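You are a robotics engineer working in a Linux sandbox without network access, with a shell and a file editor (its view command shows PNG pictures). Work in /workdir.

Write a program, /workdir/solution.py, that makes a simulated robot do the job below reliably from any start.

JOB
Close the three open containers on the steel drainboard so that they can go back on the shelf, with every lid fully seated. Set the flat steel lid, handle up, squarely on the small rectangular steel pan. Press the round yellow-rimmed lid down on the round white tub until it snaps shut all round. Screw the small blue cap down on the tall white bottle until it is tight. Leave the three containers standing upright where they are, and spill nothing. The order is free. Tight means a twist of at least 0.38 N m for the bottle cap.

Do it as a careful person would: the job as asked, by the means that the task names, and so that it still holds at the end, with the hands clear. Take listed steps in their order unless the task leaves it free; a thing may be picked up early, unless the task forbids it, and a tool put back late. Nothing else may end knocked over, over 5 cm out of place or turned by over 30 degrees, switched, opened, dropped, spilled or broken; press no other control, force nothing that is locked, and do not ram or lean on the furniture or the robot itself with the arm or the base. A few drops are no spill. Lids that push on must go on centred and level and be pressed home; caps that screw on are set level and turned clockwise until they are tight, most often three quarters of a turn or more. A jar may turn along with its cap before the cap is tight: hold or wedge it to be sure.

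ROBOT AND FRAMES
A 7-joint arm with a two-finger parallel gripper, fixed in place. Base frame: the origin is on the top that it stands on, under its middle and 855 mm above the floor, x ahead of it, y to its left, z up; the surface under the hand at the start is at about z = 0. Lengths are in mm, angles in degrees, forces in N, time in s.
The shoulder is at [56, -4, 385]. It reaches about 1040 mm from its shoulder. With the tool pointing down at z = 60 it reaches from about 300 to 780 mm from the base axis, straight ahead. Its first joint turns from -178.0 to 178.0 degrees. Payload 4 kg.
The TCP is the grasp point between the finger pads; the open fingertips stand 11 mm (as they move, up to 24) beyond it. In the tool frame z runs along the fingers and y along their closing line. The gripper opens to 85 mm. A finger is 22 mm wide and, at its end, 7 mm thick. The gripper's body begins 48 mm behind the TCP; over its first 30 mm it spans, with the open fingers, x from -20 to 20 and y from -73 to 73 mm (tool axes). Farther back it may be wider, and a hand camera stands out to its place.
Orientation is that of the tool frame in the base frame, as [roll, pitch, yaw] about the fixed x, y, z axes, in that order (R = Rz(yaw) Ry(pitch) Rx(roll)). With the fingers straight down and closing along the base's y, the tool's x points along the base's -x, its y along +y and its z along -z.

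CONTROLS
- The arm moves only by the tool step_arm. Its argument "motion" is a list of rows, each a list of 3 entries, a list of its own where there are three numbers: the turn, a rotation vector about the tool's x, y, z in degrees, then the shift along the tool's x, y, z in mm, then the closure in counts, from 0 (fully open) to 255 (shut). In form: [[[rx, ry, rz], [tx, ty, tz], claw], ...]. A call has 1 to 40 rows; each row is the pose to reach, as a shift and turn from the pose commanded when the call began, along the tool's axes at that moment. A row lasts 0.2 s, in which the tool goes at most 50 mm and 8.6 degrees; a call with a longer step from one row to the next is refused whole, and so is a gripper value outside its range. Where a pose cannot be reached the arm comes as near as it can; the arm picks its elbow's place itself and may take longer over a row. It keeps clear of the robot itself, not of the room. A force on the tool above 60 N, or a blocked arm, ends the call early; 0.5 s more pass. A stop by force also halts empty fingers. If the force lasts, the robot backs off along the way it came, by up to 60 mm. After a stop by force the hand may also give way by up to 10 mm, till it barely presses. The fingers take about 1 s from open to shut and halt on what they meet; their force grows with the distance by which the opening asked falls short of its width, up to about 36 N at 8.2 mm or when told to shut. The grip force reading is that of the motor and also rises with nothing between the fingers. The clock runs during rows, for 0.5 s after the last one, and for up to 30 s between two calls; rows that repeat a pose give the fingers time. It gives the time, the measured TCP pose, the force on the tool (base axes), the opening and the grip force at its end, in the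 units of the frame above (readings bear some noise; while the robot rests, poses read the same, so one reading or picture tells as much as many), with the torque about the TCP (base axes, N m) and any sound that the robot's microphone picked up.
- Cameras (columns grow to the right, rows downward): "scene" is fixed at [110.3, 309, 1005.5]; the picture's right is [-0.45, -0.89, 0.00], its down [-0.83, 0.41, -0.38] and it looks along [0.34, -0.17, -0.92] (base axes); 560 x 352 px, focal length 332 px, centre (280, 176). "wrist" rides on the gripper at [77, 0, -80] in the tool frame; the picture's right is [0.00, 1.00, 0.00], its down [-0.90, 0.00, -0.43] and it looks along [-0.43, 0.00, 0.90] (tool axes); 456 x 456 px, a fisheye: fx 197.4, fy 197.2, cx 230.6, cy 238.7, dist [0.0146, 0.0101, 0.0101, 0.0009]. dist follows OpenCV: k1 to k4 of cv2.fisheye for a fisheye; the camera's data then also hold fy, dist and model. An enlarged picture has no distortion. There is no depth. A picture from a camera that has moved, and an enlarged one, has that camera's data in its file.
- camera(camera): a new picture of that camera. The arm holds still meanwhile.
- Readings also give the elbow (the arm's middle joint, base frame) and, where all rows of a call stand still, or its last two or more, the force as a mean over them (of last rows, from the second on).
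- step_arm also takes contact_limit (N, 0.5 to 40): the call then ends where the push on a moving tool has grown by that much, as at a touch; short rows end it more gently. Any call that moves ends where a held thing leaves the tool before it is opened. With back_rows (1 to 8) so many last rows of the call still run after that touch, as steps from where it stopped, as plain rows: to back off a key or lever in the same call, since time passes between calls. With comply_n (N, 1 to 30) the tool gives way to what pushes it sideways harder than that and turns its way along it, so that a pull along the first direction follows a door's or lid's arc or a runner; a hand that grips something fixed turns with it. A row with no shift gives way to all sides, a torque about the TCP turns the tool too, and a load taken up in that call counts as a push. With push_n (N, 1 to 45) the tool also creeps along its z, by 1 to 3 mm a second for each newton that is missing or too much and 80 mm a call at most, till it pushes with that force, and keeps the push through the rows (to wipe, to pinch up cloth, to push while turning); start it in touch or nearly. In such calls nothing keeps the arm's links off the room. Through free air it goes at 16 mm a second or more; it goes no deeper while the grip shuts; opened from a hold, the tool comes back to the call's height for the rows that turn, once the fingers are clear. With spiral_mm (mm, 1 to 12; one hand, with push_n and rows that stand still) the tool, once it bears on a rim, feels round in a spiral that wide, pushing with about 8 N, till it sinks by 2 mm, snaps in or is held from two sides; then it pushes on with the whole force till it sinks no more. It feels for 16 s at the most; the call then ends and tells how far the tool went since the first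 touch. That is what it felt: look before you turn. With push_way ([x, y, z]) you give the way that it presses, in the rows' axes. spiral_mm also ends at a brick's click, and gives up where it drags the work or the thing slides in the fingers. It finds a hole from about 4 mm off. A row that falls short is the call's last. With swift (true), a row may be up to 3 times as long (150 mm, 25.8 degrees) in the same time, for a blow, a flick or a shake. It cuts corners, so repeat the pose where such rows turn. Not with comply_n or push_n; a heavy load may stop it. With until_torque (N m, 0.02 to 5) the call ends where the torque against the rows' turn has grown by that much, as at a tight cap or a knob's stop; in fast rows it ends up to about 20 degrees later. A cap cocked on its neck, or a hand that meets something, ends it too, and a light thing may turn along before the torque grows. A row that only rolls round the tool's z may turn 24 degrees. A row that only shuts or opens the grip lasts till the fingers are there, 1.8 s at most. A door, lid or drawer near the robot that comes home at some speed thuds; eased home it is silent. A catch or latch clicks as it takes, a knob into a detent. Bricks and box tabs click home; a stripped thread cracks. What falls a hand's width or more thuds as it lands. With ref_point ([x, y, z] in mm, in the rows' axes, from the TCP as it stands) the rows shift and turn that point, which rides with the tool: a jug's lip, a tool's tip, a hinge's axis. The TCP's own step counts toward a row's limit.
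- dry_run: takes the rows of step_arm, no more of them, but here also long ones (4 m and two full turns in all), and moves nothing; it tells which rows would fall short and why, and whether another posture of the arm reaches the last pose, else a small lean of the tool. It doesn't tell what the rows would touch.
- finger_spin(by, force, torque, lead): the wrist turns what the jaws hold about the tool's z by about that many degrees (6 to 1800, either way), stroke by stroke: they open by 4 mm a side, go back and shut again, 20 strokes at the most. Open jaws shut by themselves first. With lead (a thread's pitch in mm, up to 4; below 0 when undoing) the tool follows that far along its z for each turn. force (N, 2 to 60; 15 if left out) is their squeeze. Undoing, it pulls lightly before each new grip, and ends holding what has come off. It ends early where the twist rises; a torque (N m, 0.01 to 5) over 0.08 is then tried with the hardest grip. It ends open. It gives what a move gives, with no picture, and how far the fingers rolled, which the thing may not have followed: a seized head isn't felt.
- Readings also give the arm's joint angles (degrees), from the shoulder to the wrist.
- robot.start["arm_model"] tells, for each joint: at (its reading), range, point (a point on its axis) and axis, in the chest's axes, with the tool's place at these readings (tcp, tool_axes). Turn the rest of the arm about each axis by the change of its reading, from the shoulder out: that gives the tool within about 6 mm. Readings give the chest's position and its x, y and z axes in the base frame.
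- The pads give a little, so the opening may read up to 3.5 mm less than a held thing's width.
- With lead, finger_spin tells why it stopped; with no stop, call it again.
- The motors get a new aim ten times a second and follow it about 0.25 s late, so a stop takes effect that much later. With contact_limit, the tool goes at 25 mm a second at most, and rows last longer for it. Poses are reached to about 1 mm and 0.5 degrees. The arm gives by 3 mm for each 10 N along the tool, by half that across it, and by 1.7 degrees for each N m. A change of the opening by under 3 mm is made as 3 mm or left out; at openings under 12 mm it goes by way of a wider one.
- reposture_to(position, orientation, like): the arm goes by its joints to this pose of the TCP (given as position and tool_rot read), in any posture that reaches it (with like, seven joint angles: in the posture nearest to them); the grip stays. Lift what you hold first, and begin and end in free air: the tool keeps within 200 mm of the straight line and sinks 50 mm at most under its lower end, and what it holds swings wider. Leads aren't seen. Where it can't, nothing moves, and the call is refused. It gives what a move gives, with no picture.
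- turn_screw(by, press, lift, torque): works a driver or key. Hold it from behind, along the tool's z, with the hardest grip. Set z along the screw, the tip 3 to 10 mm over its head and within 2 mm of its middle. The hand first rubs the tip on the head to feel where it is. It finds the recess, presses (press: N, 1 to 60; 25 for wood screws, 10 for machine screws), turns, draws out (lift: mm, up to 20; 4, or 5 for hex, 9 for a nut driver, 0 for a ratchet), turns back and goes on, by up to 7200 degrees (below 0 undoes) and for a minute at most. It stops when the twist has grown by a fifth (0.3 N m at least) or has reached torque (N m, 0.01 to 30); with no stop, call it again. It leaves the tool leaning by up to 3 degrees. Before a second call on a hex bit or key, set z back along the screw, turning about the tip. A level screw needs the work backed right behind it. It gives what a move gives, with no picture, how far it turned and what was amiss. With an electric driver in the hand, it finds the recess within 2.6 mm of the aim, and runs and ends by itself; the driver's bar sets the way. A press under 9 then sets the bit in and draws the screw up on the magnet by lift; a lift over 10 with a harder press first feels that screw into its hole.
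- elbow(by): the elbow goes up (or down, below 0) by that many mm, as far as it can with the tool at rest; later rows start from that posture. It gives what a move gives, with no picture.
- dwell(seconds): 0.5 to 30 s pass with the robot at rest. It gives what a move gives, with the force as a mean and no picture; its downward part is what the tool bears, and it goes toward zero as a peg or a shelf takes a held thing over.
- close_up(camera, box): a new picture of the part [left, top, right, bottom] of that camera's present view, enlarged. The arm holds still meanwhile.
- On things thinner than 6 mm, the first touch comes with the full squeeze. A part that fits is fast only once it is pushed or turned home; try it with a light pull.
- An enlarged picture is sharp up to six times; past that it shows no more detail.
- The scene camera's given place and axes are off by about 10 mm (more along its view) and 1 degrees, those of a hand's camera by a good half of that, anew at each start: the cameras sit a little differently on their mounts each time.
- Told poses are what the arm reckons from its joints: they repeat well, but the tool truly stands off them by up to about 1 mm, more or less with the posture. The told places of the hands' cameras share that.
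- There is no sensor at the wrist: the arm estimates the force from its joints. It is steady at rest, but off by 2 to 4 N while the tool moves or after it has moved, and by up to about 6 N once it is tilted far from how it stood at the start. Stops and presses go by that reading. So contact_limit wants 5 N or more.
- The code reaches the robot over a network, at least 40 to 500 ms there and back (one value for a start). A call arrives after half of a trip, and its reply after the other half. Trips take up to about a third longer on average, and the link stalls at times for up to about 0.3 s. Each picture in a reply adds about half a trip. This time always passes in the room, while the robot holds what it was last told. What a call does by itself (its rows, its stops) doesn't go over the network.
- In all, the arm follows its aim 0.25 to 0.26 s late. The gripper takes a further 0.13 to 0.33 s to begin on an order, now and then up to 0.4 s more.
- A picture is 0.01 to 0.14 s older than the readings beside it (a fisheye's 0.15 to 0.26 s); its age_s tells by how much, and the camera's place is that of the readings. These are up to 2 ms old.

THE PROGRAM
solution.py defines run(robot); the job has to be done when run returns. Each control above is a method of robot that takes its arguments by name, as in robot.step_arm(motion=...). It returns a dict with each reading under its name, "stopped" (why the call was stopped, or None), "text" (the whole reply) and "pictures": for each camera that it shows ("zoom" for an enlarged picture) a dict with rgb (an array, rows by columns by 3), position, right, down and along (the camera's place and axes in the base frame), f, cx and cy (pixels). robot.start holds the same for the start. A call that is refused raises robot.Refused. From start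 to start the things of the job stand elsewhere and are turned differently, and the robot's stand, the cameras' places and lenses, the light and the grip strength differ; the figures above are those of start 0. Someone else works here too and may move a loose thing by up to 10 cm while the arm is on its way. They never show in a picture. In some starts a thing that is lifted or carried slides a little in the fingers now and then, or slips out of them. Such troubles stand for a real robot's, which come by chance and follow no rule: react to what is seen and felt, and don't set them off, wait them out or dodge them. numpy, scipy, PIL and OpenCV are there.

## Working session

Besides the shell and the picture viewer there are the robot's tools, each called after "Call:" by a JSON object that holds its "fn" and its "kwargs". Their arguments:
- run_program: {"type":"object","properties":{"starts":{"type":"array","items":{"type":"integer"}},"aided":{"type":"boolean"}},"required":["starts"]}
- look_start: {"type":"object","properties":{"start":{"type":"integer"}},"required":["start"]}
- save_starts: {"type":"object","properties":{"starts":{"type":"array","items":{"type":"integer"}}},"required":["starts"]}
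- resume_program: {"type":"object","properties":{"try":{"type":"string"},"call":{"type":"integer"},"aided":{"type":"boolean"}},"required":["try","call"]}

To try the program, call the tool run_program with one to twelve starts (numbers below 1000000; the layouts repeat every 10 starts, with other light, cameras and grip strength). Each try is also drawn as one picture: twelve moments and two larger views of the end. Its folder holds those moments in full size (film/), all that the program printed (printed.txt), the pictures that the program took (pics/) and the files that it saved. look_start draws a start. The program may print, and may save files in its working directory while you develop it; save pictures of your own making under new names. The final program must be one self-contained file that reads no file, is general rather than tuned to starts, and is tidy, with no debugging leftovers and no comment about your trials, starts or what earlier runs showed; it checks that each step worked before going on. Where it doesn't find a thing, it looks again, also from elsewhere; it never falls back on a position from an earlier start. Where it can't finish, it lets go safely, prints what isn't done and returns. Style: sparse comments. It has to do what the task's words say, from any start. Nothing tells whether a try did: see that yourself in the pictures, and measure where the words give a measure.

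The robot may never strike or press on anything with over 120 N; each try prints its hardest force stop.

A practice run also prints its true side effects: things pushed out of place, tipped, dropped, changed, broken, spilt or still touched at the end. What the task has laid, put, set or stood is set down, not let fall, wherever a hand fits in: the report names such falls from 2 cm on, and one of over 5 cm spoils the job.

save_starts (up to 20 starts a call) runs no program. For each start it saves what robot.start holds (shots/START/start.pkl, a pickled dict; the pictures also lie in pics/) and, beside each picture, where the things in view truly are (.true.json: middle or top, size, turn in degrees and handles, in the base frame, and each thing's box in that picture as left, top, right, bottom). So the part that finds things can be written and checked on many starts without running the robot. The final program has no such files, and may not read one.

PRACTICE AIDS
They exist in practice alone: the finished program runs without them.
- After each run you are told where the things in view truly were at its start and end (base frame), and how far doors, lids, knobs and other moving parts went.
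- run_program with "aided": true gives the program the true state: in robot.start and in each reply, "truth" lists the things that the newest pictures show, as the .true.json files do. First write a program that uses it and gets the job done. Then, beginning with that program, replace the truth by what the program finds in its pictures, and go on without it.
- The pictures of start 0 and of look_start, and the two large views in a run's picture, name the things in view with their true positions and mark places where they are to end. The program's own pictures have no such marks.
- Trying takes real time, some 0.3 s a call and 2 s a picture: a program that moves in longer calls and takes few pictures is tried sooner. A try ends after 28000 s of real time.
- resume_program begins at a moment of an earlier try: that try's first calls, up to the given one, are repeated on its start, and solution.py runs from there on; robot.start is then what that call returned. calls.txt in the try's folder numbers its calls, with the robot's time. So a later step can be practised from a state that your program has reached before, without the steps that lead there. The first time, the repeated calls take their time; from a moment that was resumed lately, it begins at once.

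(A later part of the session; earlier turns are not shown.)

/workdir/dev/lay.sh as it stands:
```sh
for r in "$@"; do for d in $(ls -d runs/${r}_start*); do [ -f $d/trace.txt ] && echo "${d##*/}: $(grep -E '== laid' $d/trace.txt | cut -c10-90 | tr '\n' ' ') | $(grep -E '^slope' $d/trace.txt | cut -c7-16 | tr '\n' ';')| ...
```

Call:
{"fn": "run_program", "kwargs": {"starts": [5000,5101,5202,5303,5404,5505,5606,5707,5808,5909,6016,6121]}}

```text
start 5000: the program ran to its end; ended at 940 s after 464 calls; force stops 0; side effects: none; picture: runs/075_start5000/film.png
truly, at the start (base frame, mm): steel pan lid middle [305.0, 373.0, 18.0], turned -171.0 degrees; sixth size steel pan middle [574.0, 312.0, 33.0], turned -85.0 degrees; soda crystals tub middle [386.0, 177.0, 54.0], turned 112.0 degrees; pot detergent bottle middle [591.0, 80.0, 119.0], turned -173.0 degrees
truly, at the end (base frame, mm): steel pan lid middle [575.0, 312.0, 83.0], turned -86.0 degrees; sixth size steel pan middle [574.0, 312.0, 33.0], turned -85.0 degrees; soda crystals tub middle [475.0, 153.0, 54.0], turned 112.0 degrees; pot detergent bottle middle [591.0, 80.0, 119.0], turned 175.0 degrees; bottle cap middle [591.0, 80.0, 232.0], turned -73.0 degrees; lid middle [475.0, 153.0, 106.0], turned -72.0 degrees; left mixer hot tap middle [635.0, -280.0, 158.0], turned to 0.0 degrees (shut 0.0, open 120.0); left swing spout middle [573.0, -332.0, 201.0], turned to -38.0 degrees (shut -70.0, open 70.0)
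truly, parts that move: left swing spout turns from -70 (shut) to 70 (open) degrees: -38 at the start, -38 to -38 on the way, -38 at the end; left mixer hot tap turns from 0 (shut) to 120 (open) degrees: 0 at the start, 0 to 0 on the way, 0 at the end
All three containers are closed.

start 5101: the program ran to its end; ended at 785 s after 427 calls; force stops 0; side effects: none; picture: runs/075_start5101/film.png
truly, at the start (base frame, mm): steel pan lid middle [184.0, 315.0, 18.0], turned -96.0 degrees; sixth size steel pan middle [520.0, 347.0, 33.0], turned 23.0 degrees; soda crystals tub middle [597.0, 137.0, 54.0], turned 22.0 degrees; pot detergent bottle middle [346.0, 81.0, 119.0], turned -157.0 degrees
truly, at the end (base frame, mm): steel pan lid middle [519.0, 347.0, 83.0], turned 23.0 degrees; sixth size steel pan middle [520.0, 347.0, 33.0], turned 23.0 degrees; soda crystals tub middle [600.0, 136.0, 54.0], turned 22.0 degrees; pot detergent bottle middle [349.0, 82.0, 119.0], turned -174.0 degrees; bottle cap middle [349.0, 82.0, 232.0], turned -42.0 degrees; lid middle [600.0, 136.0, 107.0], turned -90.0 degrees
truly, parts that move: left swing spout turns from -70 (shut) to 70 (open) degrees: -38 at the start, -38 to -38 on the way, -38 at the end; left mixer hot tap turns from 0 (shut) to 120 (open) degrees: 0 at the start, 0 to 0 on the way, 0 at the end
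All three containers are closed.

start 5202: the program ran to its end; ended at 730 s after 421 calls; force stops 0; side effects: none; picture: runs/075_start5202/film.png
truly, at the start (base frame, mm): steel pan lid middle [244.0, 455.0, 18.0], turned -101.0 degrees; sixth size steel pan middle [564.0, 412.0, 33.0], turned 114.0 degrees; soda crystals tub middle [445.0, 181.0, 54.0], turned 57.0 degrees; pot detergent bottle middle [581.0, 68.0, 119.0], turned -91.0 degrees; left swing spout middle [573.0, -332.0, 201.0], turned to -38.0 degrees (shut -70.0, open 70.0)
truly, at the end (base frame, mm): steel pan lid middle [565.0, 412.0, 83.0], turned -66.0 degrees; sixth size steel pan middle [564.0, 412.0, 33.0], turned 114.0 degrees; soda crystals tub middle [445.0, 178.0, 54.0], turned 58.0 degrees; pot detergent bottle middle [577.0, 62.0, 119.0], turned -119.0 degrees; bottle cap middle [577.0, 62.0, 232.0], turned -35.0 degrees; lid middle [445.0, 178.0, 107.0], turned -75.0 degrees; left mixer hot tap middle [635.0, -280.0, 158.0], turned to 0.0 degrees (shut 0.0, open 120.0)
truly, parts that move: left swing spout turns from -70 (shut) to 70 (open) degrees: -38 at the start, -38 to -38 on the way, -38 at the end; left mixer hot tap turns from 0 (shut) to 120 (open) degrees: 0 at the start, 0 to 0 on the way, 0 at the end; left mixer cold tap turns from 0 (shut) to 120 (open) degrees: 0 at the start, 0 to 0 on the way, 0 at the end
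All three containers are closed.

start 5303: the program ran to its end; ended at 833 s after 440 calls; force stops 0; side effects: none; picture: runs/075_start5303/film.png
truly, at the start (base frame, mm): steel pan lid middle [197.0, 435.0, 18.0], turned -126.0 degrees; sixth size steel pan middle [535.0, 425.0, 33.0], turned 176.0 degrees; soda crystals tub middle [428.0, 129.0, 54.0], turned 135.0 degrees; pot detergent bottle middle [558.0, -62.0, 119.0], turned -177.0 degrees
truly, at the end (base frame, mm): steel pan lid middle [534.0, 424.0, 83.0], turned 175.0 degrees; sixth size steel pan middle [535.0, 425.0, 33.0], turned 176.0 degrees; soda crystals tub middle [427.0, 125.0, 54.0], turned 133.0 degrees; pot detergent bottle middle [560.0, -62.0, 119.0], turned 171.0 degrees; bottle cap middle [560.0, -62.0, 232.0], turned -101.0 degrees; lid middle [426.0, 125.0, 107.0], turned -74.0 degrees; left mixer hot tap middle [635.0, -280.0, 158.0], turned to 0.0 degrees (shut 0.0, open 120.0); left swing spout middle [573.0, -332.0, 201.0], turned to -38.0 degrees (shut -70.0, open 70.0)
truly, parts that move: left swing spout turns from -70 (shut) to 70 (open) degrees: -38 at the start, -38 to -38 on the way, -38 at the end; left mixer hot tap turns from 0 (shut) to 120 (open) degrees: 0 at the start, 0 to 0 on the way, 0 at the end
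All three containers are closed.

start 5404: the program ran to its end; ended at 798 s after 397 calls; force stops 0; side effects: none; picture: runs/075_start5404/film.png
truly, at the start (base frame, mm): steel pan lid middle [180.0, 363.0, 18.0], turned 3.0 degrees; sixth size steel pan middle [450.0, 437.0, 33.0], turned -117.0 degrees; soda crystals tub middle [418.0, 172.0, 54.0], turned -2.0 degrees; pot detergent bottle middle [550.0, 43.0, 119.0], turned -61.0 degrees; bottle cap middle [280.0, 230.0, 9.0], turned -90.0 degrees; lid middle [400.0, 9.0, 5.0], turned -90.0 degrees
truly, at the end (base frame, mm): steel pan lid middle [450.0, 437.0, 83.0], turned -117.0 degrees; pot detergent bottle middle [549.0, 43.0, 119.0], turned -78.0 degrees; bottle cap middle [549.0, 43.0, 232.0], turned -111.0 degrees; lid middle [418.0, 168.0, 106.0], turned -72.0 degrees; left mixer hot tap middle [635.0, -280.0, 158.0], turned to 0.0 degrees (shut 0.0, open 120.0); left swing spout middle [573.0, -332.0, 201.0], turned to -38.0 degrees (shut -70.0, open 70.0)
truly, parts that move: left swing spout turns from -70 (shut) to 70 (open) degrees: -38 at the start, -38 to -38 on the way, -38 at the end; left mixer hot tap turns from 0 (shut) to 120 (open) degrees: 0 at the start, 0 to 0 on the way, 0 at the end
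All three containers are closed.

start 5505: the program ran to its end; ended at 757 s after 404 calls; force stops 0; side effects: none; picture: runs/075_start5505/film.png
truly, at the start (base frame, mm): steel pan lid middle [205.0, 372.0, 18.0], turned 6.0 degrees; sixth size steel pan middle [433.0, 446.0, 33.0], turned 170.0 degrees; soda crystals tub middle [551.0, 271.0, 54.0], turned -6.0 degrees; pot detergent bottle middle [569.0, 41.0, 119.0], turned 168.0 degrees
truly, at the end (base frame, mm): steel pan lid middle [432.0, 445.0, 83.0], turned 170.0 degrees; sixth size steel pan middle [433.0, 446.0, 33.0], turned 170.0 degrees; soda crystals tub middle [549.0, 271.0, 54.0], turned -3.0 degrees; pot detergent bottle middle [570.0, 42.0, 119.0], turned 154.0 degrees; bottle cap middle [570.0, 42.0, 232.0], turned -89.0 degrees; lid middle [549.0, 271.0, 106.0], turned -150.0 degrees; left mixer hot tap middle [635.0, -280.0, 158.0], turned to 0.0 degrees (shut 0.0, open 120.0); left swing spout middle [573.0, -332.0, 201.0], turned to -38.0 degrees (shut -70.0, open 70.0)
truly, parts that move: left swing spout turns from -70 (shut) to 70 (open) degrees: -38 at the start, -38 to -38 on the way, -38 at the end; left mixer hot tap turns from 0 (shut) to 120 (open) degrees: 0 at the start, 0 to 0 on the way, 0 at the end
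All three containers are closed.

start 5606: the program ran to its end; ended at 963 s after 458 calls; force stops 0; side effects: none; picture: runs/075_start5606/film.png
truly, at the start (base frame, mm): steel pan lid middle [121.0, 349.0, 18.0], turned 54.0 degrees; sixth size steel pan middle [543.0, 432.0, 33.0], turned -29.0 degrees; soda crystals tub middle [394.0, 219.0, 54.0], turned -178.0 degrees; pot detergent bottle middle [544.0, 170.0, 119.0], turned 141.0 degrees; bottle cap middle [280.0, 230.0, 9.0], turned -90.0 degrees
truly, at the end (base frame, mm): steel pan lid middle [543.0, 431.0, 83.0], turned 151.0 degrees; sixth size steel pan middle [543.0, 432.0, 33.0], turned -29.0 degrees; soda crystals tub middle [395.0, 215.0, 54.0], turned -176.0 degrees; pot detergent bottle middle [545.0, 170.0, 119.0], turned 129.0 degrees; bottle cap middle [545.0, 170.0, 232.0], turned -63.0 degrees; lid middle [395.0, 215.0, 107.0], turned -57.0 degrees
truly, parts that move: left swing spout turns from -70 (shut) to 70 (open) degrees: -38 at the start, -38 to -38 on the way, -38 at the end; left mixer hot tap turns from 0 (shut) to 120 (open) degrees: 0 at the start, 0 to 0 on the way, 0 at the end
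All three containers are closed.

start 5707: the program ran to its end; ended at 751 s after 449 calls; force stops 0; side effects: none; picture: runs/075_start5707/film.png
truly, at the start (base frame, mm): steel pan lid middle [197.0, 383.0, 18.0], turned 98.0 degrees; sixth size steel pan middle [499.0, 377.0, 33.0], turned -83.0 degrees; soda crystals tub middle [519.0, 202.0, 54.0], turned 87.0 degrees; pot detergent bottle middle [543.0, 38.0, 119.0], turned 51.0 degrees; lid middle [393.0, -20.0, 5.0], turned -90.0 degrees; bottle cap middle [230.0, 230.0, 9.0], turned -90.0 degrees
truly, at the end (base frame, mm): steel pan lid middle [500.0, 378.0, 83.0], turned 97.0 degrees; sixth size steel pan middle [499.0, 377.0, 33.0], turned -83.0 degrees; pot detergent bottle middle [542.0, 43.0, 119.0], turned 33.0 degrees; bottle cap middle [542.0, 43.0, 232.0], turned -103.0 degrees; lid middle [519.0, 204.0, 107.0], turned -180.0 degrees; left mixer hot tap middle [585.0, -280.0, 158.0], turned to 0.0 degrees (shut 0.0, open 120.0); left swing spout middle [523.0, -332.0, 201.0], turned to -38.0 degrees (shut -70.0, open 70.0)
truly, parts that move: left swing spout turns from -70 (shut) to 70 (open) degrees: -38 at the start, -38 to -38 on the way, -38 at the end; left mixer hot tap turns from 0 (shut) to 120 (open) degrees: 0 at the start, 0 to 0 on the way, 0 at the end; left mixer cold tap turns from 0 (shut) to 120 (open) degrees: 0 at the start, 0 to 0 on the way, 0 at the end
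All three containers are closed.

start 5808: the program ran to its end; ended at 759 s after 405 calls; force stops 0; side effects: none; picture: runs/075_start5808/film.png
truly, at the start (base frame, mm): steel pan lid middle [391.0, 233.0, 18.0], turned 10.0 degrees; sixth size steel pan middle [633.0, -90.0, 33.0], turned 130.0 degrees; soda crystals tub middle [457.0, -180.0, 54.0], turned -111.0 degrees; pot detergent bottle middle [374.0, -366.0, 119.0], turned 30.0 degrees; left swing spout middle [136.0, -605.0, 201.0], turned to -38.0 degrees (shut -70.0, open 70.0); left mixer hot tap middle [216.0, -612.0, 158.0], turned to 0.0 degrees (shut 0.0, open 120.0); lid middle [265.0, -293.0, 5.0], turned -135.0 degrees; left mixer cold tap middle [74.0, -753.0, 158.0], turned to 0.0 degrees (shut 0.0, open 120.0)
truly, at the end (base frame, mm): steel pan lid middle [634.0, -90.0, 83.0], turned 130.0 degrees; soda crystals tub middle [457.0, -178.0, 54.0], turned -110.0 degrees; pot detergent bottle middle [374.0, -363.0, 119.0], turned 8.0 degrees; bottle cap middle [374.0, -363.0, 232.0], turned -92.0 degrees; lid middle [456.0, -178.0, 107.0], turned 120.0 degrees; left mixer hot tap middle [216.0, -612.0, 158.0], turned to 0.0 degrees (shut 0.0, open 120.0); left swing spout middle [136.0, -605.0, 201.0], turned to -38.0 degrees (shut -70.0, open 70.0)
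truly, parts that move: left swing spout turns from -70 (shut) to 70 (open) degrees: -38 at the start, -38 to -38 on the way, -38 at the end; left mixer hot tap turns from 0 (shut) to 120 (open) degrees: 0 at the start, 0 to 0 on the way, 0 at the end; left mixer cold tap turns from 0 (shut) to 120 (open) degrees: 0 at the start, 0 to 0 on the way, 0 at the end
All three containers are closed.

start 5909: the program ran to its end; ended at 757 s after 458 calls; force stops 0; side effects: none; picture: runs/075_start5909/film.png
truly, at the start (base frame, mm): steel pan lid middle [385.0, 153.0, 18.0], turned 69.0 degrees; sixth size steel pan middle [559.0, -30.0, 33.0], turned 20.0 degrees; soda crystals tub middle [383.0, -192.0, 54.0], turned 167.0 degrees; pot detergent bottle middle [291.0, -390.0, 119.0], turned -92.0 degrees; lid middle [224.0, -271.0, 5.0], turned -135.0 degrees
truly, at the end (base frame, mm): steel pan lid middle [558.0, -29.0, 83.0], turned 19.0 degrees; sixth size steel pan middle [559.0, -30.0, 33.0], turned 20.0 degrees; soda crystals tub middle [383.0, -189.0, 54.0], turned 167.0 degrees; pot detergent bottle middle [289.0, -387.0, 119.0], turned -110.0 degrees; bottle cap middle [289.0, -387.0, 232.0], turned -90.0 degrees; lid middle [383.0, -189.0, 107.0], turned 121.0 degrees; left mixer hot tap middle [180.0, -647.0, 158.0], turned to 0.0 degrees (shut 0.0, open 120.0); left swing spout middle [100.0, -640.0, 201.0], turned to -38.0 degrees (shut -70.0, open 70.0)
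truly, parts that move: left swing spout turns from -70 (shut) to 70 (open) degrees: -38 at the start, -38 to -38 on the way, -38 at the end; left mixer hot tap turns from 0 (shut) to 120 (open) degrees: 0 at the start, 0 to 0 on the way, 0 at the end; left mixer cold tap turns from 0 (shut) to 120 (open) degrees: 0 at the start, 0 to 0 on the way, 0 at the end
All three containers are closed.

start 6016: the program ran to its end; ended at 909 s after 458 calls; force stops 0; side effects: none; picture: runs/075_start6016/film.png
truly, at the start (base frame, mm): steel pan lid middle [121.0, 349.0, 18.0], turned 54.0 degrees; sixth size steel pan middle [543.0, 432.0, 33.0], turned -29.0 degrees; soda crystals tub middle [394.0, 219.0, 54.0], turned -178.0 degrees; pot detergent bottle middle [544.0, 170.0, 119.0], turned 141.0 degrees
truly, at the end (base frame, mm): steel pan lid middle [541.0, 431.0, 83.0], turned 151.0 degrees; sixth size steel pan middle [543.0, 432.0, 33.0], turned -29.0 degrees; soda crystals tub middle [394.0, 214.0, 54.0], turned -177.0 degrees; pot detergent bottle middle [542.0, 173.0, 119.0], turned 124.0 degrees; bottle cap middle [542.0, 173.0, 232.0], turned -84.0 degrees; lid middle [395.0, 214.0, 107.0], turned -59.0 degrees
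truly, parts that move: left swing spout turns from -70 (shut) to 70 (open) degrees: -38 at the start, -38 to -38 on the way, -38 at the end; left mixer hot tap turns from 0 (shut) to 120 (open) degrees: 0 at the start, 0 to 0 on the way, 0 at the end; left mixer cold tap turns from 0 (shut) to 120 (open) degrees: 0 at the start, 0 to 0 on the way, 0 at the end
All three containers are closed.

start 6121: the program ran to its end; ended at 746 s after 415 calls; force stops 0; side effects: none; picture: runs/075_start6121/film.png
truly, at the start (base frame, mm): steel pan lid middle [184.0, 315.0, 18.0], turned -96.0 degrees; sixth size steel pan middle [520.0, 347.0, 33.0], turned 23.0 degrees; soda crystals tub middle [597.0, 137.0, 54.0], turned 22.0 degrees; pot detergent bottle middle [346.0, 81.0, 119.0], turned -157.0 degrees
truly, at the end (base frame, mm): steel pan lid middle [519.0, 346.0, 83.0], turned 23.0 degrees; sixth size steel pan middle [520.0, 347.0, 33.0], turned 23.0 degrees; soda crystals tub middle [598.0, 136.0, 54.0], turned 21.0 degrees; pot detergent bottle middle [344.0, 81.0, 119.0], turned -175.0 degrees; bottle cap middle [344.0, 81.0, 232.0], turned -45.0 degrees; lid middle [598.0, 136.0, 106.0], turned -92.0 degrees
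truly, parts that move: left swing spout turns from -70 (shut) to 70 (open) degrees: -38 at the start, -38 to -38 on the way, -38 at the end; left mixer hot tap turns from 0 (shut) to 120 (open) degrees: 0 at the start, 0 to 0 on the way, 0 at the end
All three containers are closed.
```

```bash
cd /workdir; for d in runs/073_start*; do echo "${d##*start}: $(sed -n '/== laid/,$p' $d/trace.txt | grep -E 'heard|^slope|^  press|^tub' | sed -E 's/^ *\[([0-9]+)\] step_arm \[.heard:? ?([^]]*)\].*/<\1 \2>/; s/^slope.*/slope/; s/^  press.*\[ *[-0-9.]+ +[-0-9.]+ +([-0-9.]+) *\]$/P\1/' | tr '\n' ' ' | cut -c1-150)"; done; grep -c heard runs/073_start*/trace.txt | sed 's/.*start//; s/\/trace.txt//' | tr '\n' ' '
```

```text
1007: <259 snap'> slope P31.1 P24.8 P25.6 P26.3 tub True [111.8 111.5 111.5] 
1014: slope <217 snap'> P31.9 P28.4 P30.8 P32.3 tub True [111.1 111.1 111.1] 
25: slope <243 snap'> slope P30.2 P20.8 P21.6 P22.2 tub True [110.9 110.9 111. ] 
32: slope <258 snap'> P31.1 P27.8 P29.6 P31.7 tub True [110.1 110.  110. ] 
34: slope <239 snap'> P31.3 P28.8 P31.8 P32.2 tub True [110.  109.9 109.7] 
3660: slope <243 snap'> slope P31.9 P30. P32.5 P35.2 tub True [111.6 111.4 111.4] 
39: slope <287 snap'> P32.1 P30. P33.2 P30.7 tub True [111.3 111.  111.1] 
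41: <221 snap'> slope P31.3 P21.8 P24.6 P25.5 tub True [112.  111.7 111.7] 
53: slope <244 snap'> P30.9 P27.4 P29.6 P31.2 tub True [109.5 109.5 109.5] 
55: slope <263 snap'> P30.2 P21.3 P23.9 P23.5 tub True [110.4 110.1 110. ] 
56: slope <240 snap'> P30.4 P26.2 P27.8 P30.7 tub True [109.8 109.8 109.7] 
58: slope <262 snap'> P31.5 P28.4 P28.7 P26.9 tub True [108.1 108.2 108.2] 
1007:1 1014:1 25:1 32:1 34:1 3660:1 39:1 41:1 53:1 55:1 56:1 58:1 
```

```bash
cd /workdir && cmp solution.py dev/final_v3.py && cmp solution.py runs/075_start6121/solution.py && echo "same as tested"; sed -n 1,22p solution.py; echo ...; grep -nE 'open\(|pickle|truth|# dev|np\.load|imread|sleep' solution.py; echo "--- prints"; grep -n 'print(' solution.py; echo "--- comments"; grep -nE '(^|\s)# ' solution.py | sed -E 's/^([0-9]+):.*# /\1 /' | cut -c1-130
```

```text
same as tested
"""Closes the tub, the steel pan and the bottle on the drainboard."""
from contextlib import suppress
from dataclasses import dataclass, replace

import cv2
import numpy as np
from scipy.ndimage import gaussian_filter1d
from scipy.optimize import differential_evolution, least_squares
from scipy.signal import fftconvolve
from scipy.spatial.transform import Rotation

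UP = np.array([0.0, 0.0, 1.0])
ALL_ROUND = np.arange(0, 360, 15)


class Trouble(Exception):
    """A step did not work out."""


class NoRoom(Trouble):
    """The arm cannot get there."""

...
--- prints
854:                print(f"Trouble: {trouble}")
1061:                print(f"Trouble: {trouble}")
1499:    print(f"Not closed: {', '.join(undone)}." if undone else "All three containers are closed.")
--- comments
363 The fixed surroundings as boxes (low corner, high corner) in the room frame: its origin is the
364 basin's back corner at the drainboard, x points to the back wall and y away from the basin.
369 drainboard
370 divider and beyond
371 front rim
372 floor of the basin
373 back ledge with the hose
374 back upstand
376 wall
377 side upstand
378 shelf
379 its bracket
381 taps and spout
585 an earlier stop may come from the joints' friction
694 the poster
696 the upstands
799 Place of the hand (room frame), yaw and lean for each view of the board.
802 Change of yaw, sideways shift and least distance for each view of the calibration.
1008 Heights of the TCP (mm) and the width between the pads at each grip.
1013 from the TCP to the middle of the pinched lid, at the least
1014 from the basin's edge to the middle of the lid, ready for the pinch
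1015 how far the lid follows the fingertips that drag it
1017 height of the TCP with the shut fingers on the tub's lid
1018 of the arm, N/mm and N m/degree
1019 the cap's underside when set on, and its top when screwed down
1021 each newton holds the bottle by about 0.01 N m
1022 How far a held thing may shift (mm) and tilt (degrees) along and about the tool's axes.
1109 so that what hangs askew can settle
1118 The tub
1222 the lower finger has to stay off the rim
1272 a slanting push would tip the tub
1282 The pan
1300 the pan may have gone with it
1362 The bottle
1466 a finger has folded; it springs back when relieved
```

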